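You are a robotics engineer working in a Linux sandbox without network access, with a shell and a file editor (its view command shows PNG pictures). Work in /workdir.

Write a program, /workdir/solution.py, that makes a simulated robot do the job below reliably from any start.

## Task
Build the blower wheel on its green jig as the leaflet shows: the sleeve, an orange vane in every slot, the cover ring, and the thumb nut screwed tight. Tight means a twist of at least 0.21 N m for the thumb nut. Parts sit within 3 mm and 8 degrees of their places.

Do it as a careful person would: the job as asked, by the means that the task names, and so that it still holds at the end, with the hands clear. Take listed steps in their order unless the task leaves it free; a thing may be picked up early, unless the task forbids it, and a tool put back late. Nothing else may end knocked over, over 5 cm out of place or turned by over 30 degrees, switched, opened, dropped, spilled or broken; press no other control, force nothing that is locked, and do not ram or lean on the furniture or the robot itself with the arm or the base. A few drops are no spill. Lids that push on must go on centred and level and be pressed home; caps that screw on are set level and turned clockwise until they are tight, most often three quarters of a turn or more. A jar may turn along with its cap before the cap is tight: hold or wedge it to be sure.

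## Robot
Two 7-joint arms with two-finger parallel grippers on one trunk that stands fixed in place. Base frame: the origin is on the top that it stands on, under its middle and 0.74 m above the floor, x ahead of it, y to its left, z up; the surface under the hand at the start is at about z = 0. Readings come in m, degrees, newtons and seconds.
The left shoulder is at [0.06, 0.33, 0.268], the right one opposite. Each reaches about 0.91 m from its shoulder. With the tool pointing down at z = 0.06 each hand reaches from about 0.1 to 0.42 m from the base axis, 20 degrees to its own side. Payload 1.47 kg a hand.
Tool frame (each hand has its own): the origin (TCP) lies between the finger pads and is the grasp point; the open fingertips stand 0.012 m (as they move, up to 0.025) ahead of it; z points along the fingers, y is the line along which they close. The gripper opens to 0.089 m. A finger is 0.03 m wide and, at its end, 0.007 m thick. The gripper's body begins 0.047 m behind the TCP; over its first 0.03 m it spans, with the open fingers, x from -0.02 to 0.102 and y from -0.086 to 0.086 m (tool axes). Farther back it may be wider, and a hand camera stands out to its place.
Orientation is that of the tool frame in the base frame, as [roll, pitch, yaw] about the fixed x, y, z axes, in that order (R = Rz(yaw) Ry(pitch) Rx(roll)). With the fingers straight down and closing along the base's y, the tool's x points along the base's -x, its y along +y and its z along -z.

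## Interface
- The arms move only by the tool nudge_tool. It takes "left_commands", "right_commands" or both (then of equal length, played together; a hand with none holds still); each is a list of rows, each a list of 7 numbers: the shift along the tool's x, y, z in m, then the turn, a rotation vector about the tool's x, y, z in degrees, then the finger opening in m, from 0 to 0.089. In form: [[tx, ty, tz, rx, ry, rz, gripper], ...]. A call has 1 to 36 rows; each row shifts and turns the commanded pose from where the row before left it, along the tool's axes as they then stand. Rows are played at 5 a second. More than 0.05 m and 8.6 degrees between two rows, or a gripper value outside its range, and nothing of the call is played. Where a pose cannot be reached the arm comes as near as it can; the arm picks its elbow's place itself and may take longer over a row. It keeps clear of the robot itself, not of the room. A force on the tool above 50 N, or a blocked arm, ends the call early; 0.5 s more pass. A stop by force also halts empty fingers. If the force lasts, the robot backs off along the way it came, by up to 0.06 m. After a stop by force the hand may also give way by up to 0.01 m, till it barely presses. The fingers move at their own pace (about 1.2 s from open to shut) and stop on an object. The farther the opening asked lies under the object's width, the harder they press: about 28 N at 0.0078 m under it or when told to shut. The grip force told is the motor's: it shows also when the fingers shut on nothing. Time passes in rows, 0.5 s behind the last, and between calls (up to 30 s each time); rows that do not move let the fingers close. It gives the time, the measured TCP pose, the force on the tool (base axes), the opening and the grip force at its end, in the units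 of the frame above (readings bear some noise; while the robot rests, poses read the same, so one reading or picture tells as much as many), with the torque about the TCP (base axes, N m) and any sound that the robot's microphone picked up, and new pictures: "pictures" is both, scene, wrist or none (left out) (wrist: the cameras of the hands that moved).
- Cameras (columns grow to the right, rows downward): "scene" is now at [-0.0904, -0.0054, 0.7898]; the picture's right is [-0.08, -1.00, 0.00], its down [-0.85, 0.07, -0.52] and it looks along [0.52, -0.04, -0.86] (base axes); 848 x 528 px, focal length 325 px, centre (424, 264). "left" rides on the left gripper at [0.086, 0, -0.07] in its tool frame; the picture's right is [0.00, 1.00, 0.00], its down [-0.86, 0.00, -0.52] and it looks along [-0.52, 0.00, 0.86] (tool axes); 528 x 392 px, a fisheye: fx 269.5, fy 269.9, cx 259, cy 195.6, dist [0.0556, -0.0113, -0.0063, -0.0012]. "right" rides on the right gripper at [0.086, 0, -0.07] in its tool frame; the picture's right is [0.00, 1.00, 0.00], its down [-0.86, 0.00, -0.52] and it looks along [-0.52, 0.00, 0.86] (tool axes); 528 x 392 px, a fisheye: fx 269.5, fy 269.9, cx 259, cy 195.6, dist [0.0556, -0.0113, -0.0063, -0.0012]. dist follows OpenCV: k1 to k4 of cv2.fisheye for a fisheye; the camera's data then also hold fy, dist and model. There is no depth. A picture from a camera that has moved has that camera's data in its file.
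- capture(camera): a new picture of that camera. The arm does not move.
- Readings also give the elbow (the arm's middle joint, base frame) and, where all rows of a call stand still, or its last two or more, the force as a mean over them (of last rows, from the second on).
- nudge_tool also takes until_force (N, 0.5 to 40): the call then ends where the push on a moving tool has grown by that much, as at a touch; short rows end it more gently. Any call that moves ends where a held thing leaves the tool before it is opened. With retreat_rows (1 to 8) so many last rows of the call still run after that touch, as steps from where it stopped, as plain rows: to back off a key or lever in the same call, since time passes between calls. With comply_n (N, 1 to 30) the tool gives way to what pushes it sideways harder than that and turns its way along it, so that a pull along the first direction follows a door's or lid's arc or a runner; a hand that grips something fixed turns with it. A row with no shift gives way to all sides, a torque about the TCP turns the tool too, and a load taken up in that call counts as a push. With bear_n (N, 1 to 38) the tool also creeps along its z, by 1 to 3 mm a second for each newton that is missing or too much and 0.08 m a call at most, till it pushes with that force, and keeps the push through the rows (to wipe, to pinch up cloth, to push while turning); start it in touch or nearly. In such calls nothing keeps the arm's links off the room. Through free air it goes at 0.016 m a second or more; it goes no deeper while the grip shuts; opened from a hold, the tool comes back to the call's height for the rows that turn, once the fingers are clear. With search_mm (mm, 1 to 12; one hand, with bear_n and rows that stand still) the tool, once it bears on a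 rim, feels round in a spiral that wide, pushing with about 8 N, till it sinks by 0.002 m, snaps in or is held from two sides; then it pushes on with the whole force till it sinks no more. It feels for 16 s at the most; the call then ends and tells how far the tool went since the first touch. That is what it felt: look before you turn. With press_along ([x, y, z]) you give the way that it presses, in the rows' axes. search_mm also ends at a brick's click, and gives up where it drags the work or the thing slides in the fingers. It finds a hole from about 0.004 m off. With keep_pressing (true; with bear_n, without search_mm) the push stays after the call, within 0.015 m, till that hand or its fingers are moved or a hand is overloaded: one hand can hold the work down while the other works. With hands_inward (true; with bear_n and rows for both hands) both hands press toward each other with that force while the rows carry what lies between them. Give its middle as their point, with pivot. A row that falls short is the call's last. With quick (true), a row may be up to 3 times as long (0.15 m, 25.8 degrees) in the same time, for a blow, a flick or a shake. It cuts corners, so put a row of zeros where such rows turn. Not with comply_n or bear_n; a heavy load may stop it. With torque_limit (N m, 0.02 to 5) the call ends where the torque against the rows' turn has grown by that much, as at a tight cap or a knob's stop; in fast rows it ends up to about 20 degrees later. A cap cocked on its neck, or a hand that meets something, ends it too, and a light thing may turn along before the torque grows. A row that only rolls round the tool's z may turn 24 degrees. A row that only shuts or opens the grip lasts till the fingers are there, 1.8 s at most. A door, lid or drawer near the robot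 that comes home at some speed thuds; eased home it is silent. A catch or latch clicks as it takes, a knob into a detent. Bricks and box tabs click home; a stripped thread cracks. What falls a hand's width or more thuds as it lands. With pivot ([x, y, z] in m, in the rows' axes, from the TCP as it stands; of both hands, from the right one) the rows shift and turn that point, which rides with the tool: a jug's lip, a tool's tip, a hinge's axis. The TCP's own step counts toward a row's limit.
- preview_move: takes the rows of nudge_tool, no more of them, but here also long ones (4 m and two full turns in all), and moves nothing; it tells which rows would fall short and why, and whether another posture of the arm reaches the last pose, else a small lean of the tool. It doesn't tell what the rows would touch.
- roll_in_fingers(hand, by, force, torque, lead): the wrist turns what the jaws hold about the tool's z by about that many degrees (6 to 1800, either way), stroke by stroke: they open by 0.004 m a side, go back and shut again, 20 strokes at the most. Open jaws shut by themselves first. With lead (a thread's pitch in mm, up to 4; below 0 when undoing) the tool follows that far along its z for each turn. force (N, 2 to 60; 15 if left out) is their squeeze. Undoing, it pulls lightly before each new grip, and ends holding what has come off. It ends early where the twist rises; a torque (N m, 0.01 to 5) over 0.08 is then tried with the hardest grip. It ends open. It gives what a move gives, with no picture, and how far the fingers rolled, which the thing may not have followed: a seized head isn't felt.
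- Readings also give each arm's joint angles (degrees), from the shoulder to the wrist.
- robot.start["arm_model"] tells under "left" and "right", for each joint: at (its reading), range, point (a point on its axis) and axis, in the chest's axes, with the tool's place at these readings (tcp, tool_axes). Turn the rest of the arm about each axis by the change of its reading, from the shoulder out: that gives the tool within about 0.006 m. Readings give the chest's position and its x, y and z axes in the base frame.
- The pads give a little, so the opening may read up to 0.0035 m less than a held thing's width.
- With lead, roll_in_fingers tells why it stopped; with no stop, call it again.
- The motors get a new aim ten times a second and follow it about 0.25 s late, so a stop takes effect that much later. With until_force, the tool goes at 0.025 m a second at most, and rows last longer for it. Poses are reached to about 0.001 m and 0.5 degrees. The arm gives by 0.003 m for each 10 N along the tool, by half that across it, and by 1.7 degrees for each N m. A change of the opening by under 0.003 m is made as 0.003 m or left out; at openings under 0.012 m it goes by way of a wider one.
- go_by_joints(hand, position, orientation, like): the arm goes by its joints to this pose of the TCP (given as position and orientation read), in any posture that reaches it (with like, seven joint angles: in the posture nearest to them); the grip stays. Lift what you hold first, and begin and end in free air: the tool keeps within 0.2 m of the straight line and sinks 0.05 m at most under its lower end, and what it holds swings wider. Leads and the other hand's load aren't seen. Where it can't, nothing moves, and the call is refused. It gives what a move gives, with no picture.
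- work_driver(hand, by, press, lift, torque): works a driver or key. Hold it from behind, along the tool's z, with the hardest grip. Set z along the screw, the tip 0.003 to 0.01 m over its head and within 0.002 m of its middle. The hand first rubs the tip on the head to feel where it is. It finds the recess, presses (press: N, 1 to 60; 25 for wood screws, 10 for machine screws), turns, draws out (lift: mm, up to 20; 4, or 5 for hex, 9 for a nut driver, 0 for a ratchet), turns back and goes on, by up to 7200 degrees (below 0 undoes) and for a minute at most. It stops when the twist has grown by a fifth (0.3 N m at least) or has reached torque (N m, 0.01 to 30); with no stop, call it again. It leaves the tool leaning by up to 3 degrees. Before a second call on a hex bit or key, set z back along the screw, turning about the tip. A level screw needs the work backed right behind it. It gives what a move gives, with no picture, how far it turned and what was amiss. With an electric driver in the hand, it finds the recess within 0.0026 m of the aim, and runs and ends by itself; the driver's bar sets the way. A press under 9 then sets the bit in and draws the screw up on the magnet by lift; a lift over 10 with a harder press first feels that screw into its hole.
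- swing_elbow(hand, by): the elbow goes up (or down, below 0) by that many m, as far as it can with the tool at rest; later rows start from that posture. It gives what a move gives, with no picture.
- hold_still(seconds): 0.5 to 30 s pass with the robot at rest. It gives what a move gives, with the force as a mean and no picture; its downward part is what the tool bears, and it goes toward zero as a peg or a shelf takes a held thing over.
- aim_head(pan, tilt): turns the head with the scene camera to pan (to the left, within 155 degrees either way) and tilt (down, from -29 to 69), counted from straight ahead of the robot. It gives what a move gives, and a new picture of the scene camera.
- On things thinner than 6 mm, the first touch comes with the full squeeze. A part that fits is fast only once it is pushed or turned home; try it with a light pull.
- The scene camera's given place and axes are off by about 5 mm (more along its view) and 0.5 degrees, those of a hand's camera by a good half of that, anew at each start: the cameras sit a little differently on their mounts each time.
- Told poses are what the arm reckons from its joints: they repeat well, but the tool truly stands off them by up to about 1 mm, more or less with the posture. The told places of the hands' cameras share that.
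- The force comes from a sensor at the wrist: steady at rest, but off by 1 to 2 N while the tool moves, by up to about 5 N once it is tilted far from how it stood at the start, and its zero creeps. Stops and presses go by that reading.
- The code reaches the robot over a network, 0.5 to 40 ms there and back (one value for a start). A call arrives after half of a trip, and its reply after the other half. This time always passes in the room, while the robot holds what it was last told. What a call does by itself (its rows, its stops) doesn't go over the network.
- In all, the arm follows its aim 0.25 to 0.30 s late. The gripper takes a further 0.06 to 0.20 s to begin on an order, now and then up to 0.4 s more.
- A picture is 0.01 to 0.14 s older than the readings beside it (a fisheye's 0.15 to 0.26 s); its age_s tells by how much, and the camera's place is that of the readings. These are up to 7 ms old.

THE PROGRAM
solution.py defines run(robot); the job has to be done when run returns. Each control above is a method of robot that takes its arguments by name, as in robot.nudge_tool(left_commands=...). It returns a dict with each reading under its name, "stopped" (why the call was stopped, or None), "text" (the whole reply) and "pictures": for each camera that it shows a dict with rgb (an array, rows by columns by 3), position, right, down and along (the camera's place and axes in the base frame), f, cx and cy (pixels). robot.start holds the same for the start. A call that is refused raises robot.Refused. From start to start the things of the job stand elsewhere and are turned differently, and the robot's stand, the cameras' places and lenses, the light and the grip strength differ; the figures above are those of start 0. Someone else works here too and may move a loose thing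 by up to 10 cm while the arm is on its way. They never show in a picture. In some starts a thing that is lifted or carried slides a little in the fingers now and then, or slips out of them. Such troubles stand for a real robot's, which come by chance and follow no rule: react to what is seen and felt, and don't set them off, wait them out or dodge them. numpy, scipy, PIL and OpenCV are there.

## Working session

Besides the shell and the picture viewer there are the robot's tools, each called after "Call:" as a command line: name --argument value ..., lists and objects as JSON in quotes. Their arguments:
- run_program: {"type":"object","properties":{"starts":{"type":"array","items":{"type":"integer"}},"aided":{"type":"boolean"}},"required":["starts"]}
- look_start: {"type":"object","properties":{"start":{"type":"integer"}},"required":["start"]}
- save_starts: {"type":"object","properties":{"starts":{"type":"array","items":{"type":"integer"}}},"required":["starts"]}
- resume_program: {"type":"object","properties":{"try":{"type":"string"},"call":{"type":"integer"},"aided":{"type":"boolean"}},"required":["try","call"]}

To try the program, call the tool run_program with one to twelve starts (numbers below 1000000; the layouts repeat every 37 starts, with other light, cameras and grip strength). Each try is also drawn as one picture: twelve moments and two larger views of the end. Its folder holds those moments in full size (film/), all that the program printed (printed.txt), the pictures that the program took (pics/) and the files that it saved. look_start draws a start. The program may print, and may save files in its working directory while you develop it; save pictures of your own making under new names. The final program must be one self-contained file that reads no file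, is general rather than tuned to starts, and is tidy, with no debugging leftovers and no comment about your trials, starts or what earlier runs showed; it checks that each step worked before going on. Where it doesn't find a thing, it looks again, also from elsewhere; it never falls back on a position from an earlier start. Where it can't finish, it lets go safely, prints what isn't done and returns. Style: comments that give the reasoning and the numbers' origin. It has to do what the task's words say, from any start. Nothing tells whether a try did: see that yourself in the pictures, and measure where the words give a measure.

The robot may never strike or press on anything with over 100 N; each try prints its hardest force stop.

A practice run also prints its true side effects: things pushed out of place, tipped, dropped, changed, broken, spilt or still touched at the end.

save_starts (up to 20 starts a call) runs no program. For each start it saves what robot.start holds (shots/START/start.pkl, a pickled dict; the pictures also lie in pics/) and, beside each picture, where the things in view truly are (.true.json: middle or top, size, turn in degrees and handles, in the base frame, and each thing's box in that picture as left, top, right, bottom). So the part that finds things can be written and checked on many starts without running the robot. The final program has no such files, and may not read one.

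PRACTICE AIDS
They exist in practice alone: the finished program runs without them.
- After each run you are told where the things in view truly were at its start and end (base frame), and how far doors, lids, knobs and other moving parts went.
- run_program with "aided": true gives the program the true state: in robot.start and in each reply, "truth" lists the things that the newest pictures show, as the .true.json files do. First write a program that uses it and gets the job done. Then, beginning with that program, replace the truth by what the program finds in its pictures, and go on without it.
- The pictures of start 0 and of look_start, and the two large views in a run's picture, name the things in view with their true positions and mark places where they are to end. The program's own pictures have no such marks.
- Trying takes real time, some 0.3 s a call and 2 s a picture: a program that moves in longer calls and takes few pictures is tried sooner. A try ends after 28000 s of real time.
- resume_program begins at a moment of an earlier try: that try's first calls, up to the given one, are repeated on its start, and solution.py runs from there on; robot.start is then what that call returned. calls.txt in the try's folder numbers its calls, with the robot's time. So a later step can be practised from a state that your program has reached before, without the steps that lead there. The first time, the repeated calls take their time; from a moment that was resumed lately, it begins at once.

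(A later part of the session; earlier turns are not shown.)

```bash
cd /workdir; cat dev/lib0.py; echo ------; cat dev/e1.py; echo ------; cat dev/t1.py; echo -----; cat dev/geo.py; echo ----; cat tab.py; python3 tab.py
```

```text
import numpy as np, cv2, pickle, time
from scipy.spatial.transform import Rotation as Rot
def down(yaw,lean=0):
    return Rot.from_euler('xyz',[180,lean,yaw],degrees=True).as_matrix()
class Arm:
    def __init__(s,robot,hand):
        s.robot=robot; s.hand=hand; s.take(robot.start); s.g=round(s.r[hand+'_opening'],3)
    def take(s,r):
        s.r=r; s.p=np.array(r[s.hand+'_position']); s.R=Rot.from_euler('xyz',r[s.hand+'_orientation'],degrees=True).as_matrix()
        s.q=np.array(r[s.hand+'_joint angles']); s.F=np.array(r[s.hand+'_wrist_force']); s.T=np.array(r[s.hand+'_ft_torque'])
    def rows(s,way,step=0.04,turn=8.0):
        rows=[];p,R=s.p,s.R
        for (p1,R1,g) in way:
            p1=np.array(p1,float)
            rv=Rot.from_matrix(R.T@R1).as_rotvec()
            n=max(1,int(np.ceil(max(np.linalg.norm(p1-p)/step,np.degrees(np.linalg.norm(rv))/turn))))
            d=(p1-p)/n
            for i in range(n):
                rows.append([float(v) for v in (*(R.T@d),*np.degrees(rv/n),g)])
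                R=R@Rot.from_rotvec(rv/n).as_matrix()
            p=p1
        return rows,p,R
    def go(s,way,step=0.04,turn=8.0,rest=0,**kw):
        rows,p,R=s.rows(way,step,turn); s.g=way[-1][2]
        rows+=[[0,0,0,0,0,0,s.g]]*rest
        while rows:
            r=s.robot.nudge_tool(**{s.hand+'_commands':rows[:36]},**kw); rows=rows[36:]
            s.take(r)
            if r['stopped']: break
        err=(s.p-p)*1000; ea=np.degrees(Rot.from_matrix(s.R@R.T).as_rotvec())
        print(f"t={r['time_s']:.1f} p={s.p} e={err.round(1)} ea={ea.round(1)} F={s.F} T={s.T} op={r[s.hand+'_opening']} gf={r[s.hand+'_grip_force']} {(r['stopped'] or '')[:70]}")
        if not r['stopped'] and np.linalg.norm(err)>4:
            print([l for l in r["text"].split("\n") if "reach" in l],s.q)
        return r
    def to(s,p,yaw,g=None,lean=0,**kw):
        return s.go([(p,down(yaw,lean),s.g if g is None else g)],**kw)
    def grip(s,g,n=2):
        return s.go([(s.p,s.R,g)],rest=n)
    def snap(s,tag='',cam=None):
        r=s.robot.capture(camera=cam or s.hand); p=list(r['pictures'].values())[0]
        p['tcp']=s.p; p['tool']=s.R; p['q']=s.q
        pickle.dump(r,open(f'snap{N[0]:03d}{tag}.pkl','wb')); N[0]+=1
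        return p
N=[0]
------
import json
def run(robot):
    A=Arm(robot,'right'); L=Arm(robot,'left')
    T={}
    def note(r):
        for t in r.get('truth',[]): T.setdefault(t['name'],{})[tuple(t['centre'])]=t
    def shot(tag,cam='right'):
        r=robot.capture(camera=cam); note(r); p=list(r['pictures'].values())[0]
        p['tcp']=A.p; p['tool']=A.R; p['q']=A.q
        pickle.dump(r,open(f'snap{N[0]:03d}{tag}.pkl','wb')); N[0]+=1
    note(robot.start)
    L.go([((L.p[0]-0.03,L.p[1],0.34),down(180),0.089),((0.36,0.1,0.34),down(180),0.089),((0.25,0.45,0.34),down(180),0.089)])
    shot('scene','scene')
    A.go([((A.p[0],A.p[1],0.32),down(-170),0.089),((0.28,-0.58,0.32),down(-110),0.089),((0.34,-0.42,0.28),down(-50),0.089),((0.36,-0.40,0.25),down(0),0.089)],rest=2); shot('s')
    A.to((0.35,-0.19,0.25),0,rest=2); shot('s')
    A.to((0.35,0.03,0.25),0,rest=2); shot('s')
    c=np.array(list(T['wheel disc'])[0])*[1,1,0]
    for yaw,z,off in ((0,0.125,0.03),(90,0.125,0.03),(180,0.125,0.03),(90,0.075,0.0)):
        u=np.array([np.cos(np.radians(yaw)),np.sin(np.radians(yaw)),0])
        if z<0.1: A.to(c+[0,0,0.125],yaw)
        A.to(c-off*u+[0,0,z],yaw,rest=2); shot('d')
    A.to(c+[0,0,0.16],90)
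    def look(p,z,tag):
        d=np.array(p[:2])-[0.06,-0.33]; az=np.degrees(np.arctan2(d[1],d[0])); r=np.linalg.norm(d)
        yaw=az if p[0]<0.33 else 110
        u=np.array([np.cos(np.radians(yaw)),np.sin(np.radians(yaw))])
        q=np.array(p[:2])-0.04*u
        d=q-[0.06,-0.33]; r=np.linalg.norm(d)
        if r<0.2: q=np.array([0.06,-0.33])+d/r*0.2
        A.go([((*A.p[:2],0.17),A.R,0.089),((0.3,-0.25,0.17),down(40),0.089),((*q,0.17),down(yaw),0.089),((*q,z),down(yaw),0.089)],rest=2); shot(tag)
    look(np.mean(list(T['orange vane']),0),0.16,'v')
    for n in ('spacer sleeve','cover ring','thumb nut'):
        if n in T: look(list(T[n])[-1],0.125,n.split()[1])
    pickle.dump(T,open('truth.pkl','wb'))
    print('END',A.q)
------
import sys,glob,json,os; sys.path.insert(0,'dev'); os.chdir('/tmp'); sys.path.insert(0,'/workdir/dev')
from p1_vision import *
os.chdir('/workdir')
def pics(s,tag): return [list(pickle.load(open(f,'rb'))['pictures'].values())[0] for f in sorted(glob.glob(f'runs/009_start{s}/snap[0-9][0-9][0-9]{tag}.pkl'))]
for s in (1,3,4,5,8,9):
    T={}
    for c in ('scene','left','right'):
        for t in json.load(open(f'shots/{s}/pics/000_{c}.true.json'))['things']: T.setdefault(t['name'],{})[tuple(t['centre'])]=t
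    print('== start',s)
    mount=np.zeros(6); t0=time.time()
    sc=View(pics(s,'scene')[0]); jig=spot_jig(sc); print('jig',jig,[spot_jig(View(p)) for p in pics(s,'s')])
    if pics(s,'d'):
        c,turn,mount,share=fit_disc([View(p) for p in pics(s,'d')],jig,0,mount,calibrate=True); print('disc',mm(c),turn,mm(mount[:3]),np.degrees(mount[3:]),share,time.time()-t0)
        for p in pics(s,'d'):
            r=fit_disc([View(p)],c,turn,mount); print('   ',mm(r[0]-c),round(r[1],2),round(r[3],2),end='')
        print()
    V=[View(p,mount) for p in pics(s,'s')]
    t0=time.time(); lf=fit_leaflet([sc]+V,jig); tl=list(T.get('leaflet',{0:None}).values())[0]
    if tl: print('leaflet',lf,np.array(tl['centre'])-0.0965*heading(tl['yaw']+90),tl['yaw']+90,time.time()-t0)
    for part,n in ((SLEEVE,'spacer sleeve'),(RING,'cover ring'),(NUT,'thumb nut')):
        tr=list(T[n])[0]; t0=time.time()
        print(n,[[(round(a,2),round(apart(p,tr)*1000)) for a,p in spot_part(v,part)] for v in [sc]+V],round(time.time()-t0,1))
        for p in pics(s,n.split()[1]):
            v=View(p,mount); f=spot_part(v,part,square(tr,0.12)); c,q=measure_top(v,part,f[0][1]); print('    close',[round(a,2) for a,_ in f],mm(c-tr)[:2],q, (spoke_angle(v,at_height(c,0.003)),wrap(T[n][tr]['yaw']+90,120)) if part is RING else '')
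    tv=np.array(list(T['orange vane']))
    for v in V+[View(p,mount) for p in pics(s,'v')]:
        f=spot_vanes(v); e=[]
        for p,d in f:
            m=measure_vane(v,p,d)
            if m: e.append([*mm(m[0]-tv[np.linalg.norm(tv-m[0],axis=1).argmin()])[:2],m[1]])
        print('vanes',len(f),len(e),np.median(e,0).round(1) if e else '',np.std(e,0).round(1) if e else '',end=' | ')
    print()
-----
import numpy as np, cv2, pickle, glob, json
from scipy.spatial.transform import Rotation as Rot
class Cam:
    def __init__(s,p,dx=None):
        s.rgb=p.get('rgb'); s.o=np.array(p['position'],float)
        s.R=Rot.from_matrix(np.c_[p['right'],p['down'],p['along']]).as_matrix()
        s.f=np.array([p['f'],p.get('fy',p['f'])]); s.c=np.array([p['cx'],p['cy']]); s.k=p.get('dist') if p.get('model')=='fisheye' else None
        if dx is not None:
            s.o=s.o+s.R@dx[:3]; s.R=s.R@Rot.from_rotvec(dx[3:6]).as_matrix()
    def px(s,P):
        q=(np.asarray(P,float)-s.o)@s.R
        if s.k is None: return q[...,:2]/q[...,2:]*s.f+s.c
        r=np.hypot(q[...,0],q[...,1])+1e-12; t=np.arctan2(r,q[...,2]); t2=t*t; k=s.k
        d=t*(1+t2*(k[0]+t2*(k[1]+t2*(k[2]+t2*k[3]))))
        return q[...,:2]*(d/r)[...,None]*s.f+s.c
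    def ray(s,uv):
        m=(np.asarray(uv,float)-s.c)/s.f
        if s.k is None: q=np.concatenate([m,np.ones_like(m[...,:1])],-1)
        else:
            d=np.hypot(m[...,0],m[...,1])+1e-12; t=d.copy(); k=s.k
            for _ in range(12):
                t2=t*t; t=d/(1+t2*(k[0]+t2*(k[1]+t2*(k[2]+t2*k[3]))))
            q=np.concatenate([m*(np.sin(t)/d)[...,None],np.cos(t)[...,None]],-1)
        return q@s.R.T
    def at(s,uv,z):
        d=s.ray(uv); return s.o+d*((z-s.o[2])/d[...,2])[...,None]
    def sample(s,P,img=None):
        uv=s.px(P).astype(np.float32)
        return cv2.remap(s.rgb if img is None else img,uv[...,0],uv[...,1],cv2.INTER_CUBIC)
    def top(s,c,z,half,res,yaw=0):
        a=np.arange(-half,half+res/2,res); X,Y=np.meshgrid(a,-a)
        co,si=np.cos(yaw),np.sin(yaw)
        return s.sample(np.stack([c[0]+co*X-si*Y,c[1]+si*X+co*Y,np.full_like(X,z)],-1))
def snaps(run):
    out=[]
    for f in sorted(glob.glob(f'{run}/snap*.pkl')):
        r=pickle.load(open(f,'rb')); out.append(list(r['pictures'].values())[0])
    return out
def loadpic(f):
    p=json.load(open(f[:-4]+'.json')); p['rgb']=cv2.imread(f)[...,::-1].copy(); return p
----
import json,pickle,numpy as np
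for s in range(37):
    th={}
    for c in ('scene','left','right'):
        for t in json.load(open(f'shots/{s}/pics/000_{c}.true.json'))['things']:
            th[(t['name'],tuple(t['centre']))]=t
    st=pickle.load(open(f'shots/{s}/start.pkl','rb'))
    v=[t for (n,_),t in th.items() if 'vane' in n]
    print(s,'L',st['left_position'],'R',st['right_position'],st['head pan, tilt'], 'f',st['pictures']['scene']['f'],st['pictures']['left']['f'], st['pictures']['scene']['rgb'].shape,st['pictures']['left']['rgb'].shape)
    if v:
        c=np.array([t['centre'] for t in v]); print('    vanes',len(v),c.min(0),c.max(0),{t['yaw'] for t in v},{tuple(t['size']) for t in v})
    for (n,_),t in th.items():
        if 'vane' not in n: print('   ',n,t['centre'],t['size'],t['yaw'])
0 L [0.4547, -0.0849, 0.281] R [0.1862, -0.71, 0.3644] [-4.4, 58.9] f 324.8 269.5 (528, 848, 3) (392, 528, 3)
    vanes 12 [ 0.184 -0.377  0.027] [ 0.296 -0.263  0.027] {0.0} {(0.026, 0.002, 0.042)}
    spacer sleeve [0.109, -0.231, 0.021] [0.018, 0.018, 0.042] 108.0
    cover ring [0.198, 0.066, 0.009] [0.15, 0.15, 0.017] 4.0
    thumb nut [0.345, -0.336, 0.007] [0.029, 0.029, 0.014] -97.0
    leaflet [0.504, -0.168, 0.133] [0.42, 0.193, 0.265] -95.0
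1 L [0.462, -0.0298, 0.3009] R [0.0683, -0.7304, 0.3049] [-18.0, 61.1] f 434.4 269.5 (528, 848, 3) (392, 528, 3)
    vanes 12 [ 0.234 -0.477  0.027] [ 0.346 -0.363  0.027] {0.0} {(0.026, 0.002, 0.042)}
    spacer sleeve [0.393, -0.149, 0.021] [0.018, 0.018, 0.042] 23.0
    cover ring [0.333, -0.003, 0.009] [0.15, 0.15, 0.017] -174.0
    thumb nut [0.124, -0.433, 0.007] [0.029, 0.029, 0.014] -49.0
    leaflet [0.571, -0.246, 0.133] [0.42, 0.193, 0.265] -93.0
2 L [0.3892, -0.0437, 0.3324] R [0.0685, -0.7303, 0.294] [-13.3, 63.9] f 428.2 269.5 (528, 848, 3) (392, 528, 3)
    vanes 12 [ 0.234 -0.427  0.027] [ 0.346 -0.313  0.027] {0.0} {(0.026, 0.002, 0.042)}
    spacer sleeve [0.436, -0.167, 0.021] [0.018, 0.018, 0.042] -161.0
    cover ring [0.222, 0.014, 0.009] [0.15, 0.15, 0.017] 101.0
    thumb nut [0.36, 0.068, 0.007] [0.029, 0.029, 0.014] -3.0
    leaflet [0.57, -0.141, 0.133] [0.42, 0.193, 0.265] -88.0
3 L [0.4617, -0.0305, 0.3336] R [0.0685, -0.7303, 0.3365] [-36.9, 68.8] f 399.9 269.5 (528, 848, 3) (392, 528, 3)
    vanes 12 [ 0.184 -0.427  0.027] [ 0.296 -0.313  0.027] {0.0} {(0.026, 0.002, 0.042)}
    spacer sleeve [0.094, -0.161, 0.021] [0.018, 0.018, 0.042] -38.0
    cover ring [0.193, 0.019, 0.009] [0.15, 0.15, 0.017] -67.0
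    thumb nut [0.363, -0.023, 0.007] [0.029, 0.029, 0.014] 166.0
    leaflet [0.511, -0.074, 0.133] [0.42, 0.193, 0.265] -85.0
4 L [0.4624, -0.0091, 0.2913] R [0.0678, -0.7306, 0.2655] [-25.9, 63.1] f 427.7 269.5 (528, 848, 3) (392, 528, 3)
    vanes 12 [ 0.234 -0.427  0.027] [ 0.346 -0.313  0.027] {0.0} {(0.026, 0.002, 0.042)}
    spacer sleeve [0.125, -0.127, 0.021] [0.018, 0.018, 0.042] -48.0
    cover ring [0.26, 0.029, 0.009] [0.15, 0.15, 0.017] -79.0
    thumb nut [0.486, -0.347, 0.007] [0.029, 0.029, 0.014] 107.0
    leaflet [0.505, -0.074, 0.133] [0.42, 0.193, 0.265] -85.0
5 L [0.4622, -0.029, 0.3076] R [0.1865, -0.71, 0.2615] [-21.7, 64.3] f 346.1 269.5 (528, 848, 3) (392, 528, 3)
    vanes 12 [ 0.184 -0.377  0.027] [ 0.296 -0.263  0.027] {0.0} {(0.026, 0.002, 0.042)}
    spacer sleeve [0.064, -0.196, 0.021] [0.018, 0.018, 0.042] 136.0
    cover ring [0.29, 0.072, 0.009] [0.15, 0.15, 0.017] -81.0
    thumb nut [0.354, -0.123, 0.007] [0.029, 0.029, 0.014] -58.0
    leaflet [0.519, -0.125, 0.133] [0.42, 0.193, 0.265] -90.0
6 L [0.4625, -0.0179, 0.3333] R [0.0685, -0.7305, 0.2623] [-40.3, 59.5] f 416.8 269.5 (528, 848, 3) (392, 528, 3)
    vanes 12 [ 0.234 -0.477  0.027] [ 0.346 -0.363  0.027] {0.0} {(0.026, 0.002, 0.042)}
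    spacer sleeve [0.199, -0.116, 0.021] [0.018, 0.018, 0.042] -164.0
    cover ring [0.317, -0.033, 0.009] [0.15, 0.15, 0.017] 8.0
    thumb nut [0.413, -0.407, 0.007] [0.029, 0.029, 0.014] -93.0
    leaflet [0.557, -0.143, 0.133] [0.42, 0.193, 0.265] -84.0
7 L [0.4616, -0.0197, 0.3484] R [0.3459, -0.5396, 0.3428] [-18.5, 62.4] f 336.3 269.5 (528, 848, 3) (392, 528, 3)
    vanes 12 [ 0.184 -0.327  0.027] [ 0.296 -0.213  0.027] {0.0} {(0.026, 0.002, 0.042)}
    spacer sleeve [0.112, -0.189, 0.021] [0.018, 0.018, 0.042] 175.0
    cover ring [0.29, 0.129, 0.009] [0.15, 0.15, 0.017] 47.0
    thumb nut [0.289, -0.394, 0.007] [0.029, 0.029, 0.014] -160.0
    leaflet [0.517, -0.081, 0.133] [0.42, 0.193, 0.265] -90.0
8 L [0.4628, -0.0082, 0.3416] R [0.0682, -0.7301, 0.3239] [-27.2, 63.0] f 422.4 269.5 (528, 848, 3) (392, 528, 3)
    vanes 12 [ 0.234 -0.477  0.027] [ 0.346 -0.363  0.027] {0.0} {(0.026, 0.002, 0.042)}
    spacer sleeve [0.43, -0.243, 0.021] [0.018, 0.018, 0.042] 110.0
    cover ring [0.257, -0.025, 0.009] [0.15, 0.15, 0.017] -163.0
    thumb nut [0.118, -0.258, 0.007] [0.029, 0.029, 0.014] 40.0
    small black dome nut [0.455, 0.14, 0.012] [0.033, 0.038, 0.025] -82.0
9 L [0.3896, -0.039, 0.3259] R [0.0679, -0.7304, 0.2631] [-22.3, 63.0] f 346.6 269.5 (528, 848, 3) (392, 528, 3)
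    vanes 12 [ 0.184 -0.427  0.027] [ 0.296 -0.313  0.027] {0.0} {(0.026, 0.002, 0.042)}
    spacer sleeve [0.381, -0.421, 0.021] [0.018, 0.018, 0.042] 21.0
    cover ring [0.281, 0.044, 0.009] [0.15, 0.15, 0.017] -137.0
    thumb nut [0.114, -0.222, 0.007] [0.029, 0.029, 0.014] -53.0
    leaflet [0.523, -0.168, 0.133] [0.42, 0.193, 0.265] -89.0
10 L [0.4575, -0.0707, 0.2345] R [0.0677, -0.7304, 0.2701] [-24.6, 60.2] f 336.2 269.5 (528, 848, 3) (392, 528, 3)
    vanes 12 [ 0.234 -0.477  0.027] [ 0.346 -0.363  0.027] {0.0} {(0.026, 0.002, 0.042)}
    spacer sleeve [0.428, -0.393, 0.021] [0.018, 0.018, 0.042] 72.0
    cover ring [0.349, -0.023, 0.009] [0.15, 0.15, 0.017] -64.0
    thumb nut [0.41, -0.171, 0.007] [0.029, 0.029, 0.014] -112.0
    leaflet [0.566, -0.188, 0.133] [0.42, 0.193, 0.265] -91.0
11 L [0.4576, -0.0694, 0.2556] R [0.0688, -0.7302, 0.2815] [-10.6, 61.5] f 333.5 269.5 (528, 848, 3) (392, 528, 3)
    vanes 12 [ 0.234 -0.427  0.027] [ 0.346 -0.313  0.027] {0.0} {(0.026, 0.002, 0.042)}
    spacer sleeve [0.422, -0.23, 0.021] [0.018, 0.018, 0.042] 78.0
    cover ring [0.312, 0.036, 0.009] [0.15, 0.15, 0.017] 83.0
    thumb nut [0.421, -0.13, 0.007] [0.029, 0.029, 0.014] -155.0
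    leaflet [0.569, -0.175, 0.133] [0.42, 0.193, 0.265] -90.0
12 L [0.4625, -0.0006, 0.3377] R [0.0691, -0.73, 0.3319] [-25.7, 63.2] f 326.1 269.5 (528, 848, 3) (392, 528, 3)
    vanes 12 [ 0.234 -0.427  0.027] [ 0.346 -0.313  0.027] {0.0} {(0.026, 0.002, 0.042)}
    spacer sleeve [0.404, -0.075, 0.021] [0.018, 0.018, 0.042] 59.0
    cover ring [0.306, 0.057, 0.009] [0.15, 0.15, 0.017] 85.0
    thumb nut [0.423, -0.327, 0.007] [0.029, 0.029, 0.014] 117.0
    leaflet [0.577, -0.185, 0.133] [0.42, 0.193, 0.265] -88.0
13 L [0.4623, -0.0251, 0.2968] R [0.1867, -0.7098, 0.271] [-13.7, 62.1] f 376.8 269.5 (528, 848, 3) (392, 528, 3)
    vanes 12 [ 0.184 -0.377  0.027] [ 0.296 -0.263  0.027] {0.0} {(0.026, 0.002, 0.042)}
    spacer sleeve [0.336, -0.218, 0.021] [0.018, 0.018, 0.042] 1.0
    cover ring [0.269, 0.096, 0.009] [0.15, 0.15, 0.017] 105.0
    thumb nut [0.28, -0.442, 0.007] [0.029, 0.029, 0.014] -106.0
    leaflet [0.514, -0.134, 0.133] [0.42, 0.193, 0.265] -94.0
14 L [0.3891, -0.0463, 0.3234] R [0.4004, -0.4499, 0.323] [-26.8, 66.0] f 327.3 269.5 (528, 848, 3) (392, 528, 3)
    vanes 12 [ 0.234 -0.377  0.027] [ 0.346 -0.263  0.027] {0.0} {(0.026, 0.002, 0.042)}
    spacer sleeve [0.121, -0.145, 0.021] [0.018, 0.018, 0.042] 25.0
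    cover ring [0.236, 0.073, 0.009] [0.15, 0.15, 0.017] -1.0
    thumb nut [0.392, -0.126, 0.007] [0.029, 0.029, 0.014] -98.0
    leaflet [0.553, -0.022, 0.133] [0.42, 0.193, 0.265] -82.0
15 L [0.4623, -0.022, 0.299] R [0.4094, -0.4928, 0.3158] [-21.6, 63.4] f 353.6 269.5 (528, 848, 3) (392, 528, 3)
    vanes 12 [ 0.234 -0.377  0.027] [ 0.346 -0.263  0.027] {0.0} {(0.026, 0.002, 0.042)}
    spacer sleeve [0.425, 0.013, 0.021] [0.018, 0.018, 0.042] -102.0
    cover ring [0.305, 0.055, 0.009] [0.15, 0.15, 0.017] 12.0
    thumb nut [0.39, -0.217, 0.007] [0.029, 0.029, 0.014] 84.0
    leaflet [0.562, -0.153, 0.133] [0.42, 0.193, 0.265] -91.0
16 L [0.4582, -0.0638, 0.235] R [0.068, -0.7309, 0.2695] [-39.6, 64.1] f 393.1 269.5 (528, 848, 3) (392, 528, 3)
    vanes 12 [ 0.234 -0.427  0.027] [ 0.346 -0.313  0.027] {0.0} {(0.026, 0.002, 0.042)}
    spacer sleeve [0.419, -0.297, 0.021] [0.018, 0.018, 0.042] 50.0
    cover ring [0.34, 0.009, 0.009] [0.15, 0.15, 0.017] -94.0
    thumb nut [0.146, -0.482, 0.007] [0.029, 0.029, 0.014] 71.0
    leaflet [0.555, -0.201, 0.133] [0.42, 0.193, 0.265] -92.0
17 L [0.4625, -0.0114, 0.2611] R [0.0683, -0.7302, 0.3464] [-15.1, 63.8] f 425.1 269.5 (528, 848, 3) (392, 528, 3)
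    vanes 12 [ 0.234 -0.427  0.027] [ 0.346 -0.313  0.027] {0.0} {(0.026, 0.002, 0.042)}
    spacer sleeve [0.409, -0.198, 0.021] [0.018, 0.018, 0.042] 137.0
    cover ring [0.3, 0.035, 0.009] [0.15, 0.15, 0.017] -94.0
    thumb nut [0.142, -0.07, 0.007] [0.029, 0.029, 0.014] 129.0
    leaflet [0.577, -0.186, 0.133] [0.42, 0.193, 0.265] -90.0
18 L [0.3861, -0.0647, 0.315] R [0.3962, -0.5262, 0.3206] [-6.3, 61.0] f 369.9 269.5 (528, 848, 3) (392, 528, 3)
    vanes 12 [ 0.234 -0.377  0.027] [ 0.346 -0.263  0.027] {0.0} {(0.026, 0.002, 0.042)}
    spacer sleeve [0.384, -0.322, 0.021] [0.018, 0.018, 0.042] -122.0
    cover ring [0.315, 0.063, 0.009] [0.15, 0.15, 0.017] 170.0
    thumb nut [0.446, -0.43, 0.007] [0.029, 0.029, 0.014] -13.0
    leaflet [0.563, -0.152, 0.133] [0.42, 0.193, 0.265] -91.0
19 L [0.4626, -0.0074, 0.3163] R [0.3971, -0.5221, 0.3648] [-7.0, 61.5] f 390.6 269.5 (528, 848, 3) (392, 528, 3)
    vanes 12 [ 0.184 -0.327  0.027] [ 0.296 -0.213  0.027] {0.0} {(0.026, 0.002, 0.042)}
    spacer sleeve [0.356, -0.21, 0.021] [0.018, 0.018, 0.042] -72.0
    cover ring [0.291, 0.135, 0.009] [0.15, 0.15, 0.017] -12.0
    thumb nut [0.356, -0.142, 0.007] [0.029, 0.029, 0.014] -93.0
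    leaflet [0.515, -0.073, 0.133] [0.42, 0.193, 0.265] -93.0
20 L [0.4619, -0.0323, 0.2966] R [0.0684, -0.7303, 0.3206] [-27.3, 62.3] f 424.5 269.5 (528, 848, 3) (392, 528, 3)
    vanes 12 [ 0.234 -0.427  0.027] [ 0.346 -0.313  0.027] {0.0} {(0.026, 0.002, 0.042)}
    spacer sleeve [0.413, -0.253, 0.021] [0.018, 0.018, 0.042] -71.0
    cover ring [0.322, 0.017, 0.009] [0.15, 0.15, 0.017] -2.0
    thumb nut [0.183, -0.301, 0.007] [0.029, 0.029, 0.014] -88.0
    leaflet [0.563, -0.196, 0.133] [0.42, 0.193, 0.265] -91.0
21 L [0.3886, -0.048, 0.3349] R [0.0684, -0.7304, 0.3322] [-10.2, 65.2] f 348.1 269.5 (528, 848, 3) (392, 528, 3)
    vanes 12 [ 0.234 -0.427  0.027] [ 0.346 -0.313  0.027] {0.0} {(0.026, 0.002, 0.042)}
    spacer sleeve [0.111, -0.144, 0.021] [0.018, 0.018, 0.042] 175.0
    cover ring [0.293, 0.029, 0.009] [0.15, 0.15, 0.017] -82.0
    thumb nut [0.42, -0.417, 0.007] [0.029, 0.029, 0.014] 89.0
    leaflet [0.526, -0.1, 0.133] [0.42, 0.193, 0.265] -98.0
22 L [0.4627, -0.0094, 0.344] R [0.0682, -0.7306, 0.2916] [-11.7, 62.8] f 367.0 269.5 (528, 848, 3) (392, 528, 3)
    vanes 12 [ 0.234 -0.427  0.027] [ 0.346 -0.313  0.027] {0.0} {(0.026, 0.002, 0.042)}
    spacer sleeve [0.435, 0.002, 0.021] [0.018, 0.018, 0.042] 162.0
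    cover ring [0.249, 0.038, 0.009] [0.15, 0.15, 0.017] -177.0
    thumb nut [0.434, -0.425, 0.007] [0.029, 0.029, 0.014] 133.0
    leaflet [0.569, -0.175, 0.133] [0.42, 0.193, 0.265] -90.0
23 L [0.4617, -0.0339, 0.2346] R [0.0687, -0.7306, 0.2962] [-13.6, 62.2] f 407.3 269.5 (528, 848, 3) (392, 528, 3)
    vanes 12 [ 0.234 -0.427  0.027] [ 0.346 -0.313  0.027] {0.0} {(0.026, 0.002, 0.042)}
    spacer sleeve [0.385, -0.087, 0.021] [0.018, 0.018, 0.042] 27.0
    cover ring [0.311, 0.054, 0.009] [0.15, 0.15, 0.017] -81.0
    thumb nut [0.391, -0.13, 0.007] [0.029, 0.029, 0.014] -179.0
    leaflet [0.541, -0.068, 0.133] [0.42, 0.193, 0.265] -85.0
24 L [0.4629, -0.0242, 0.3481] R [0.0683, -0.7303, 0.2995] [-12.8, 59.9] f 320.2 269.5 (528, 848, 3) (392, 528, 3)
    vanes 12 [ 0.234 -0.477  0.027] [ 0.346 -0.363  0.027] {0.0} {(0.026, 0.002, 0.042)}
    spacer sleeve [0.388, -0.367, 0.021] [0.018, 0.018, 0.042] -52.0
    cover ring [0.347, -0.009, 0.009] [0.15, 0.15, 0.017] -141.0
    thumb nut [0.445, -0.387, 0.007] [0.029, 0.029, 0.014] 106.0
    leaflet [0.577, -0.141, 0.133] [0.42, 0.193, 0.265] -92.0
25 L [0.3879, -0.0538, 0.2937] R [0.0682, -0.7305, 0.3556] [-7.8, 61.8] f 412.0 269.5 (528, 848, 3) (392, 528, 3)
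    vanes 12 [ 0.234 -0.427  0.027] [ 0.346 -0.313  0.027] {0.0} {(0.026, 0.002, 0.042)}
    spacer sleeve [0.386, -0.087, 0.021] [0.018, 0.018, 0.042] 138.0
    cover ring [0.312, 0.073, 0.009] [0.15, 0.15, 0.017] -169.0
    thumb nut [0.39, -0.476, 0.007] [0.029, 0.029, 0.014] -89.0
    leaflet [0.547, -0.167, 0.133] [0.42, 0.193, 0.265] -92.0
26 L [0.388, -0.0515, 0.3153] R [0.3712, -0.5225, 0.3585] [-33.7, 55.9] f 317.3 269.5 (528, 848, 3) (392, 528, 3)
    vanes 12 [ 0.234 -0.377  0.027] [ 0.346 -0.263  0.027] {0.0} {(0.026, 0.002, 0.042)}
    spacer sleeve [0.417, -0.31, 0.021] [0.018, 0.018, 0.042] -24.0
    cover ring [0.268, 0.072, 0.009] [0.15, 0.15, 0.017] 74.0
    thumb nut [0.409, 0.092, 0.007] [0.029, 0.029, 0.014] -60.0
    leaflet [0.569, -0.125, 0.133] [0.42, 0.193, 0.265] -90.0
27 L [0.4626, -0.0073, 0.258] R [0.0684, -0.7303, 0.2769] [-13.2, 60.7] f 404.6 269.5 (528, 848, 3) (392, 528, 3)
    vanes 12 [ 0.234 -0.427  0.027] [ 0.346 -0.313  0.027] {0.0} {(0.026, 0.002, 0.042)}
    spacer sleeve [0.164, -0.279, 0.021] [0.018, 0.018, 0.042] -73.0
    cover ring [0.342, 0.062, 0.009] [0.15, 0.15, 0.017] -77.0
    thumb nut [0.413, -0.442, 0.007] [0.029, 0.029, 0.014] 122.0
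    leaflet [0.573, -0.175, 0.133] [0.42, 0.193, 0.265] -89.0
28 L [0.4619, -0.0229, 0.2995] R [0.0681, -0.7304, 0.3641] [-26.4, 64.2] f 336.4 269.5 (528, 848, 3) (392, 528, 3)
    vanes 12 [ 0.184 -0.427  0.027] [ 0.296 -0.313  0.027] {0.0} {(0.026, 0.002, 0.042)}
    spacer sleeve [0.121, -0.011, 0.021] [0.018, 0.018, 0.042] -94.0
    cover ring [0.296, 0.039, 0.009] [0.15, 0.15, 0.017] 155.0
    thumb nut [0.296, -0.483, 0.007] [0.029, 0.029, 0.014] -56.0
    leaflet [0.522, -0.197, 0.133] [0.42, 0.193, 0.265] -92.0
29 L [0.3883, -0.0499, 0.2921] R [0.3577, -0.5315, 0.3232] [-12.5, 62.8] f 319.3 269.5 (528, 848, 3) (392, 528, 3)
    vanes 12 [ 0.234 -0.377  0.027] [ 0.346 -0.263  0.027] {0.0} {(0.026, 0.002, 0.042)}
    spacer sleeve [0.129, 0.103, 0.021] [0.018, 0.018, 0.042] -41.0
    cover ring [0.303, 0.129, 0.009] [0.15, 0.15, 0.017] 176.0
    thumb nut [0.466, -0.385, 0.007] [0.029, 0.029, 0.014] 120.0
    leaflet [0.543, -0.119, 0.133] [0.42, 0.193, 0.265] -80.0
30 L [0.4972, -0.0103, 0.2589] R [0.0682, -0.7301, 0.3643] [-10.7, 63.2] f 380.0 269.5 (528, 848, 3) (392, 528, 3)
    vanes 12 [ 0.234 -0.427  0.027] [ 0.346 -0.313  0.027] {0.0} {(0.026, 0.002, 0.042)}
    spacer sleeve [0.411, -0.019, 0.021] [0.018, 0.018, 0.042] 20.0
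    cover ring [0.304, 0.066, 0.009] [0.15, 0.15, 0.017] -92.0
    thumb nut [0.123, -0.183, 0.007] [0.029, 0.029, 0.014] 29.0
    leaflet [0.574, -0.189, 0.133] [0.42, 0.193, 0.265] -88.0
31 L [0.4573, -0.0731, 0.2343] R [0.0683, -0.7305, 0.3646] [-31.2, 62.4] f 315.8 269.5 (528, 848, 3) (392, 528, 3)
    vanes 12 [ 0.234 -0.477  0.027] [ 0.346 -0.363  0.027] {0.0} {(0.026, 0.002, 0.042)}
    spacer sleeve [0.387, -0.402, 0.021] [0.018, 0.018, 0.042] 109.0
    cover ring [0.336, -0.002, 0.009] [0.15, 0.15, 0.017] 168.0
    thumb nut [0.409, -0.327, 0.007] [0.029, 0.029, 0.014] 110.0
    leaflet [0.57, -0.187, 0.133] [0.42, 0.193, 0.265] -88.0
32 L [0.5074, -0.0289, 0.2707] R [0.0673, -0.7305, 0.3218] [-17.5, 62.0] f 337.4 269.5 (528, 848, 3) (392, 528, 3)
    vanes 12 [ 0.234 -0.427  0.027] [ 0.346 -0.313  0.027] {0.0} {(0.026, 0.002, 0.042)}
    spacer sleeve [0.403, -0.354, 0.021] [0.018, 0.018, 0.042] -162.0
    cover ring [0.304, 0.011, 0.009] [0.15, 0.15, 0.017] 108.0
    thumb nut [0.249, -0.487, 0.007] [0.029, 0.029, 0.014] 121.0
    leaflet [0.54, -0.159, 0.133] [0.42, 0.193, 0.265] -89.0
33 L [0.4597, -0.0523, 0.2348] R [0.0677, -0.7299, 0.3462] [-18.4, 61.7] f 372.6 269.5 (528, 848, 3) (392, 528, 3)
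    vanes 12 [ 0.234 -0.427  0.027] [ 0.346 -0.313  0.027] {0.0} {(0.026, 0.002, 0.042)}
    spacer sleeve [0.41, -0.125, 0.021] [0.018, 0.018, 0.042] -94.0
    cover ring [0.351, 0.038, 0.009] [0.15, 0.15, 0.017] 104.0
    thumb nut [0.405, -0.187, 0.007] [0.029, 0.029, 0.014] 35.0
    leaflet [0.579, -0.163, 0.133] [0.42, 0.193, 0.265] -90.0
34 L [0.4571, -0.0731, 0.2676] R [0.0689, -0.7305, 0.3174] [-18.2, 61.1] f 408.8 269.5 (528, 848, 3) (392, 528, 3)
    vanes 12 [ 0.234 -0.427  0.027] [ 0.346 -0.313  0.027] {0.0} {(0.026, 0.002, 0.042)}
    spacer sleeve [0.172, -0.192, 0.021] [0.018, 0.018, 0.042] -2.0
    cover ring [0.378, 0.005, 0.009] [0.15, 0.15, 0.017] 170.0
    thumb nut [0.429, -0.125, 0.007] [0.029, 0.029, 0.014] 69.0
    leaflet [0.581, -0.169, 0.133] [0.42, 0.193, 0.265] -90.0
35 L [0.3846, -0.0741, 0.3591] R [0.0685, -0.7304, 0.3262] [-22.9, 62.6] f 417.3 269.5 (528, 848, 3) (392, 528, 3)
    vanes 12 [ 0.234 -0.427  0.027] [ 0.346 -0.313  0.027] {0.0} {(0.026, 0.002, 0.042)}
    spacer sleeve [0.429, -0.265, 0.021] [0.018, 0.018, 0.042] 7.0
    cover ring [0.32, 0.013, 0.009] [0.15, 0.15, 0.017] 93.0
    thumb nut [0.138, -0.129, 0.007] [0.029, 0.029, 0.014] 131.0
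    leaflet [0.563, -0.199, 0.133] [0.42, 0.193, 0.265] -90.0
36 L [0.4579, -0.0671, 0.2347] R [0.0682, -0.7302, 0.334] [-13.0, 62.5] f 400.4 269.5 (528, 848, 3) (392, 528, 3)
    vanes 12 [ 0.234 -0.427  0.027] [ 0.346 -0.313  0.027] {0.0} {(0.026, 0.002, 0.042)}
    spacer sleeve [0.398, -0.276, 0.021] [0.018, 0.018, 0.042] -174.0
    cover ring [0.239, 0.026, 0.009] [0.15, 0.15, 0.017] 178.0
    thumb nut [0.421, -0.482, 0.007] [0.029, 0.029, 0.014] 178.0
    leaflet [0.576, -0.16, 0.133] [0.42, 0.193, 0.265] -90.0
```

View /workdir/start0/pics/000_scene.png

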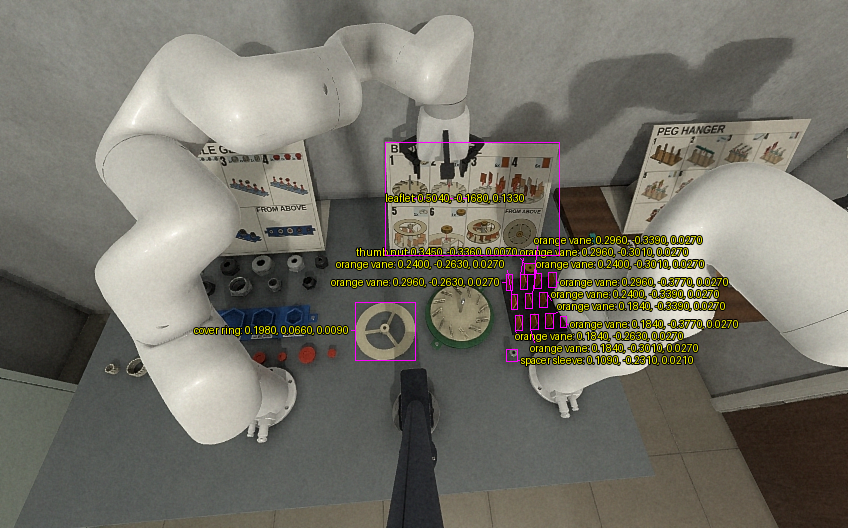

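```bash
cd /workdir; ls runs/009_start4 runs/009_start4/pics runs/007_start0 runs/007_start0/pics runs/008_start0/pics; cat dev/mont.py; python3 dev/mont.py /tmp/m.png 3 1 $(ls runs/009_start4/pics/*right.png | head -12)
```

```text
runs/007_start0:
calls.txt
film
film.png
pics
printed.txt
solution.py

runs/007_start0/pics:
000_left.json
000_left.png
000_right.json
000_right.png
000_scene.json
000_scene.png

runs/008_start0/pics:
000_left.json
000_left.png
000_right.json
000_right.png
000_scene.json
000_scene.png
005_right.json
005_right.png
009_right.json
009_right.png
012_right.json
012_right.png
016_right.json
016_right.png
019_right.json
019_right.png
023_right.json
023_right.png
026_right.json
026_right.png
030_right.json
030_right.png
034_right.json
034_right.png
037_right.json
037_right.png
042_right.json
042_right.png
051_right.json
051_right.png
056_right.json
056_right.png
058_right.json
058_right.png
062_right.json
062_right.png
064_right.json
064_right.png
072_right.json
072_right.png
075_right.json
075_right.png
076_scene.json
076_scene.png

runs/009_start4:
calls.txt
film
film.png
pics
printed.txt
snap000scene.pkl
snap001s.pkl
snap002s.pkl
snap003s.pkl
snap004d.pkl
snap005d.pkl
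snap006d.pkl
snap007d.pkl
snap008v.pkl
snap009sleeve.pkl
snap010ring.pkl
snap011nut.pkl
solution.py
truth.pkl

runs/009_start4/pics:
000_left.json
000_left.png
000_right.json
000_right.png
000_scene.json
000_scene.png
002_scene.json
002_scene.png
005_right.json
005_right.png
007_right.json
007_right.png
009_right.json
009_right.png
012_right.json
012_right.png
014_right.json
014_right.png
017_right.json
017_right.png
020_right.json
020_right.png
024_right.json
024_right.png
027_right.json
027_right.png
029_right.json
029_right.png
032_right.json
032_right.png
import sys,cv2,numpy as np,glob
def mont(files,out,cols=3,scale=1.0):
    ims=[cv2.imread(f) if isinstance(f,str) else f for f in files]
    h=max(i.shape[0] for i in ims); w=max(i.shape[1] for i in ims)
    o=[]
    for f,i in zip(files,ims):
        c=np.zeros((h,w,3),np.uint8); c[:i.shape[0],:i.shape[1]]=i
        if scale!=1: c=cv2.resize(c,None,fx=scale,fy=scale,interpolation=cv2.INTER_CUBIC if scale>1 else cv2.INTER_AREA)
        if isinstance(f,str): cv2.putText(c,f.split('/')[-1][:-4],(4,14),0,0.45,(0,255,255),1)
        o.append(c)
    while len(o)%cols: o.append(np.zeros_like(o[0]))
    cv2.imwrite(out,np.vstack([np.hstack(o[i:i+cols]) for i in range(0,len(o),cols)]))
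if __name__=='__main__':
    mont(sys.argv[4:],sys.argv[1],int(sys.argv[2]),float(sys.argv[3]))
```

View /tmp/m.png

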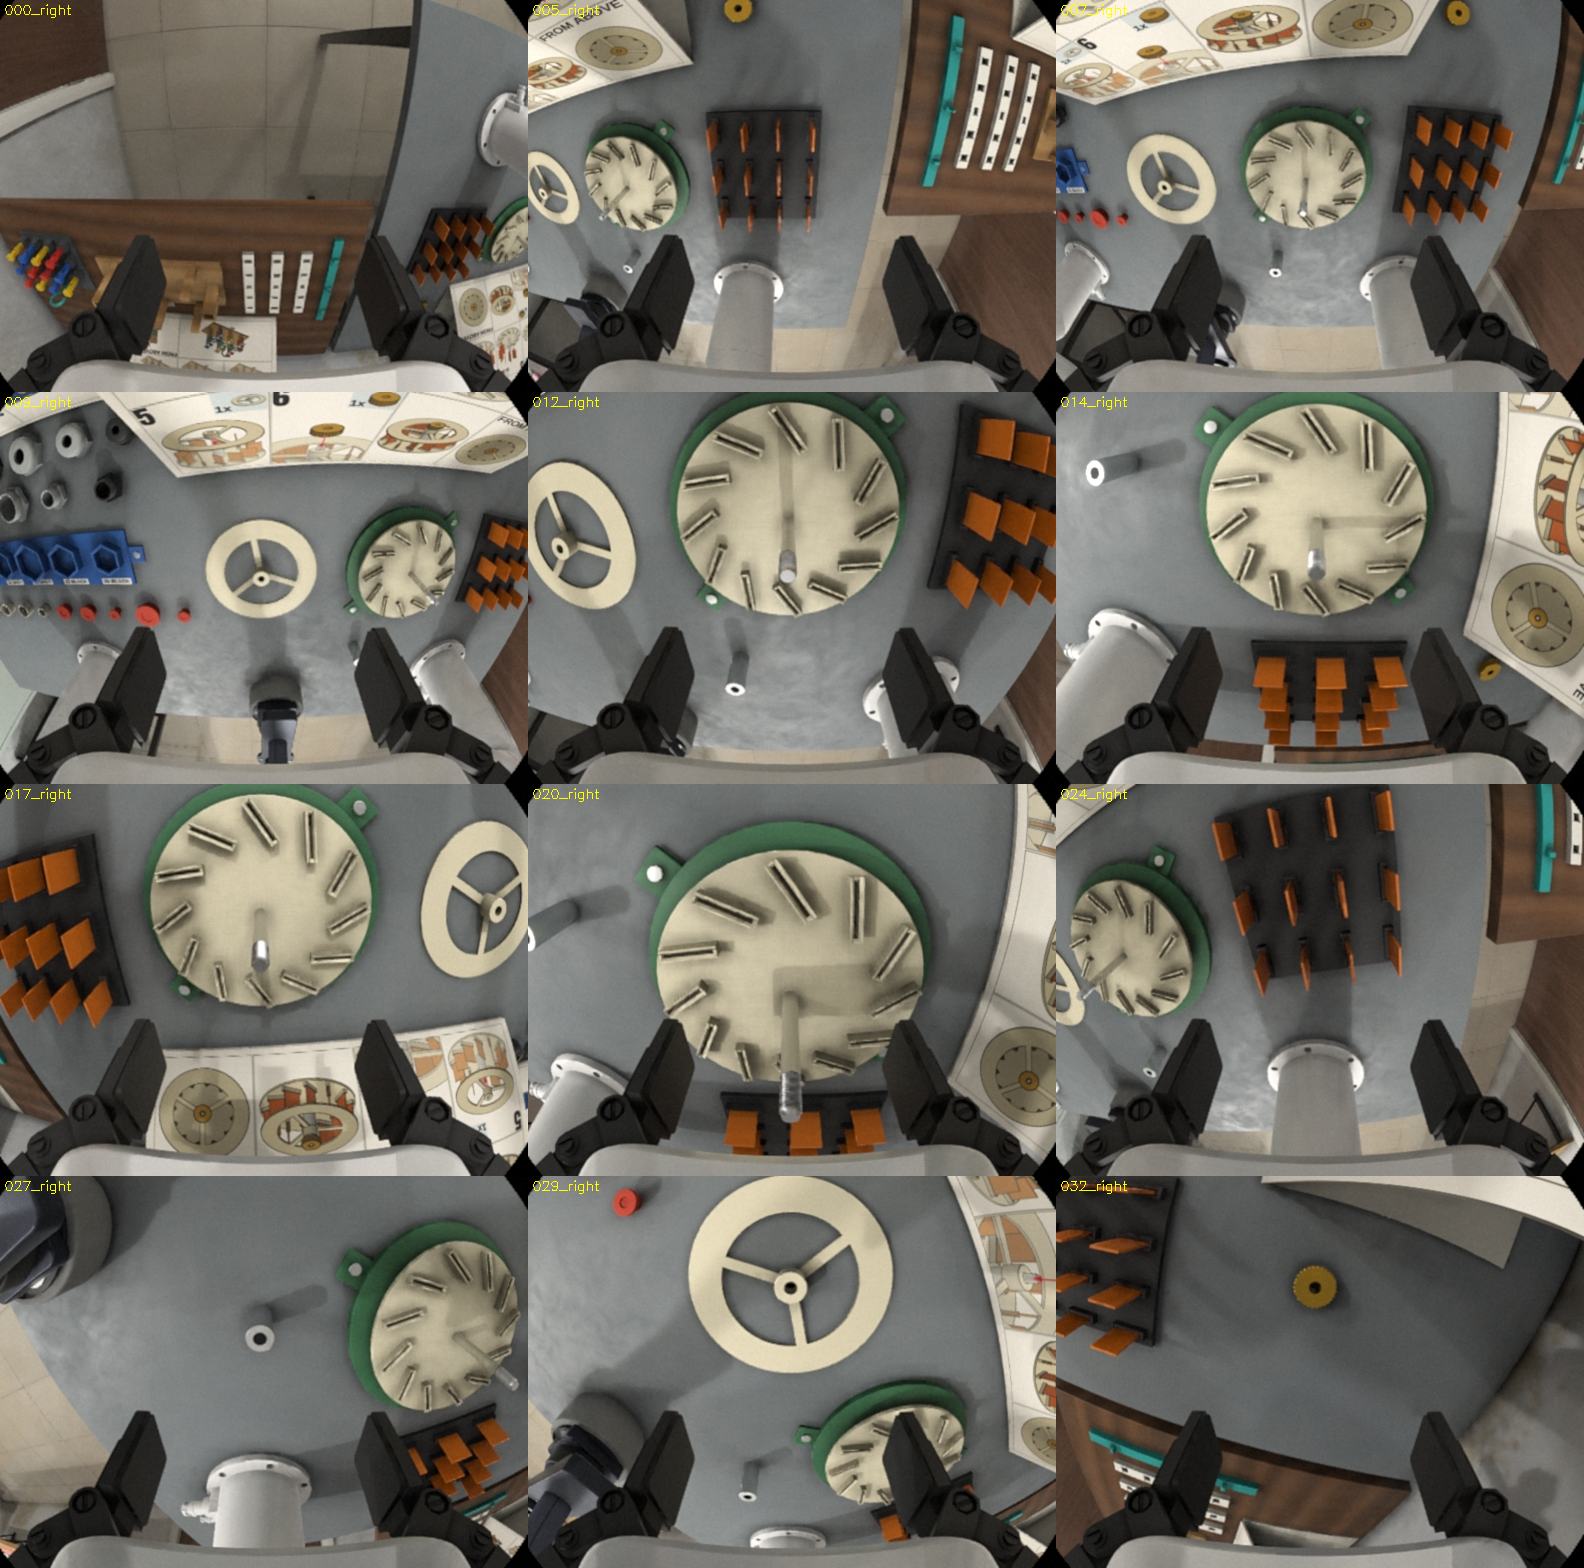

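```bash
cd /workdir; python3 dev/t1.py 2>&1 | grep -E "==|disc|^    \[" ; python3 - <<'E'
import pickle
for s in (1,3,4,5,8,9):
    try:
        T=pickle.load(open(f'/workdir/runs/009_start{s}/truth.pkl','rb'))
        print(s,T.get('wheel disc'))
    except Exception as e: print(s,e)
E
cat runs/009_start3/printed.txt | tail -5; cat runs/008_start0/solution.py | sed -n 40,120p
```

```text
== start 1
disc [ 274.88 -224.75   25.  ] 0.16634586967623616 [-0.81  0.4  -2.32] [-0.057   0.1207 -0.4082] 0.8125 0.4774470329284668
    [ 0.15 -0.05  0.  ] 0.24 0.92    [-0.28 -0.1   0.  ] 0.19 0.87    [0.02 0.11 0.  ] 0.1 0.9    [ 0.   -0.05  0.  ] 0.4 0.68
== start 3
== start 4
disc [ 275.16 -175.02   25.  ] -1.3653338682497904 [ 1.63  3.19 -0.1 ] [-0.2283 -0.9331  0.7948] 0.7354166666666667 0.7795469760894775
    [0.   0.13 0.  ] -1.35 0.93    [ 0.16 -0.2   0.  ] -1.44 0.89    [-0.64  0.04  0.  ] -1.43 0.6    [ 0.   -0.01  0.  ] -1.22 0.7
== start 5
== start 8
disc [ 273.99 -225.43   25.  ] -0.43042317130301716 [-0.94  0.91 -5.1 ] [ 0.0615 -0.1401  0.2859] 0.8520833333333333 0.44179391860961914
    [-0.06  0.1   0.  ] -0.35 0.91    [ 0.23 -0.09  0.  ] -0.46 0.93    [-0.09 -0.04  0.  ] -0.51 0.93    [0.   0.06 0.  ] -0.23 0.68
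== start 9
1 {(0.275, -0.225, 0.053): {'name': 'wheel disc', 'centre': [0.275, -0.225, 0.053], 'size': [0.15, 0.15, 0.088], 'yaw': -90.0, 'tilt': 0, 'foot_top_z': [0.009, 0.097]}}
3 [Errno 2] No such file or directory: '/workdir/runs/009_start3/truth.pkl'
4 {(0.275, -0.175, 0.053): {'name': 'wheel disc', 'centre': [0.275, -0.175, 0.053], 'size': [0.15, 0.15, 0.088], 'yaw': -90.0, 'tilt': 0, 'foot_top_z': [0.009, 0.097]}}
5 [Errno 2] No such file or directory: '/workdir/runs/009_start5/truth.pkl'
8 {(0.275, -0.225, 0.053): {'name': 'wheel disc', 'centre': [0.275, -0.225, 0.053], 'size': [0.15, 0.15, 0.088], 'yaw': -90.0, 'tilt': 0, 'foot_top_z': [0.009, 0.097]}}
9 [Errno 2] No such file or directory: '/workdir/runs/009_start9/truth.pkl'
  File "solution.py", line 61, in run
    c=np.array(list(T['wheel disc'])[0])*[1,1,0]
                    ~^^^^^^^^^^^^^^
KeyError: 'wheel disc'
        r=s.robot.capture(camera=cam or s.hand); p=list(r['pictures'].values())[0]
        p['tcp']=s.p; p['tool']=s.R; p['q']=s.q
        pickle.dump(r,open(f'snap{N[0]:03d}{tag}.pkl','wb')); N[0]+=1
        return p
N=[0]
def run(robot):
    A=Arm(robot,'right'); L=Arm(robot,'left')
    L.go([((0.40,-0.085,0.33),down(180),0.089),((0.30,0.35,0.33),down(180),0.089)])
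    A.go([((0.30,-0.55,0.33),down(-120),0.089),((0.32,-0.35,0.25),down(-110),0.089),((0.3,-0.15,0.22),down(-90),0.089)])
    c=np.array([0.225,-0.125,0])
    for yaw in (-90,-30,30,90,150):
        u=np.array([np.cos(np.radians(yaw)),np.sin(np.radians(yaw)),0])
        A.to(c-0.03*u+[0,0,0.125],yaw,rest=3); A.snap()
        A.to(c+[0,0,0.125],yaw)
        A.to(c+[0,0,0.07],yaw,rest=3); A.snap()
        A.to(c+[0,0,0.125],yaw)
    A.to((0.3,-0.2,0.14),60)
    A.to((0.296,-0.263,0.12),0,g=0.014,rest=3)
    A.snap()
    for z in (0.08,0.08,0.08,0.08,0.076,0.076,0.076):
        A.to((0.296,-0.263,z),0,rest=1)
    A.snap()
    for z in (0.058,0.058,0.058):
        A.to((0.296,-0.263,z),0,rest=1)
    A.snap()
    A.grip(0); A.snap()
    A.to((0.296,-0.263,0.07),0,step=0.004,rest=2)
    A.to((0.296,-0.263,0.12),0,rest=3); A.snap()
    s=c+[0.058,0,0]
    A.to(s+[0,0,0.12],35,rest=3); A.snap()
    for z in (0.092,0.092,0.092,0.087,0.087,0.087):
        A.to(s+[0,0,z],35,rest=1)
    A.snap()
    A.to(s+[0,0,0.07],35,step=0.001,until_force=4,rest=0); A.snap()
    A.snap(cam='scene')
```

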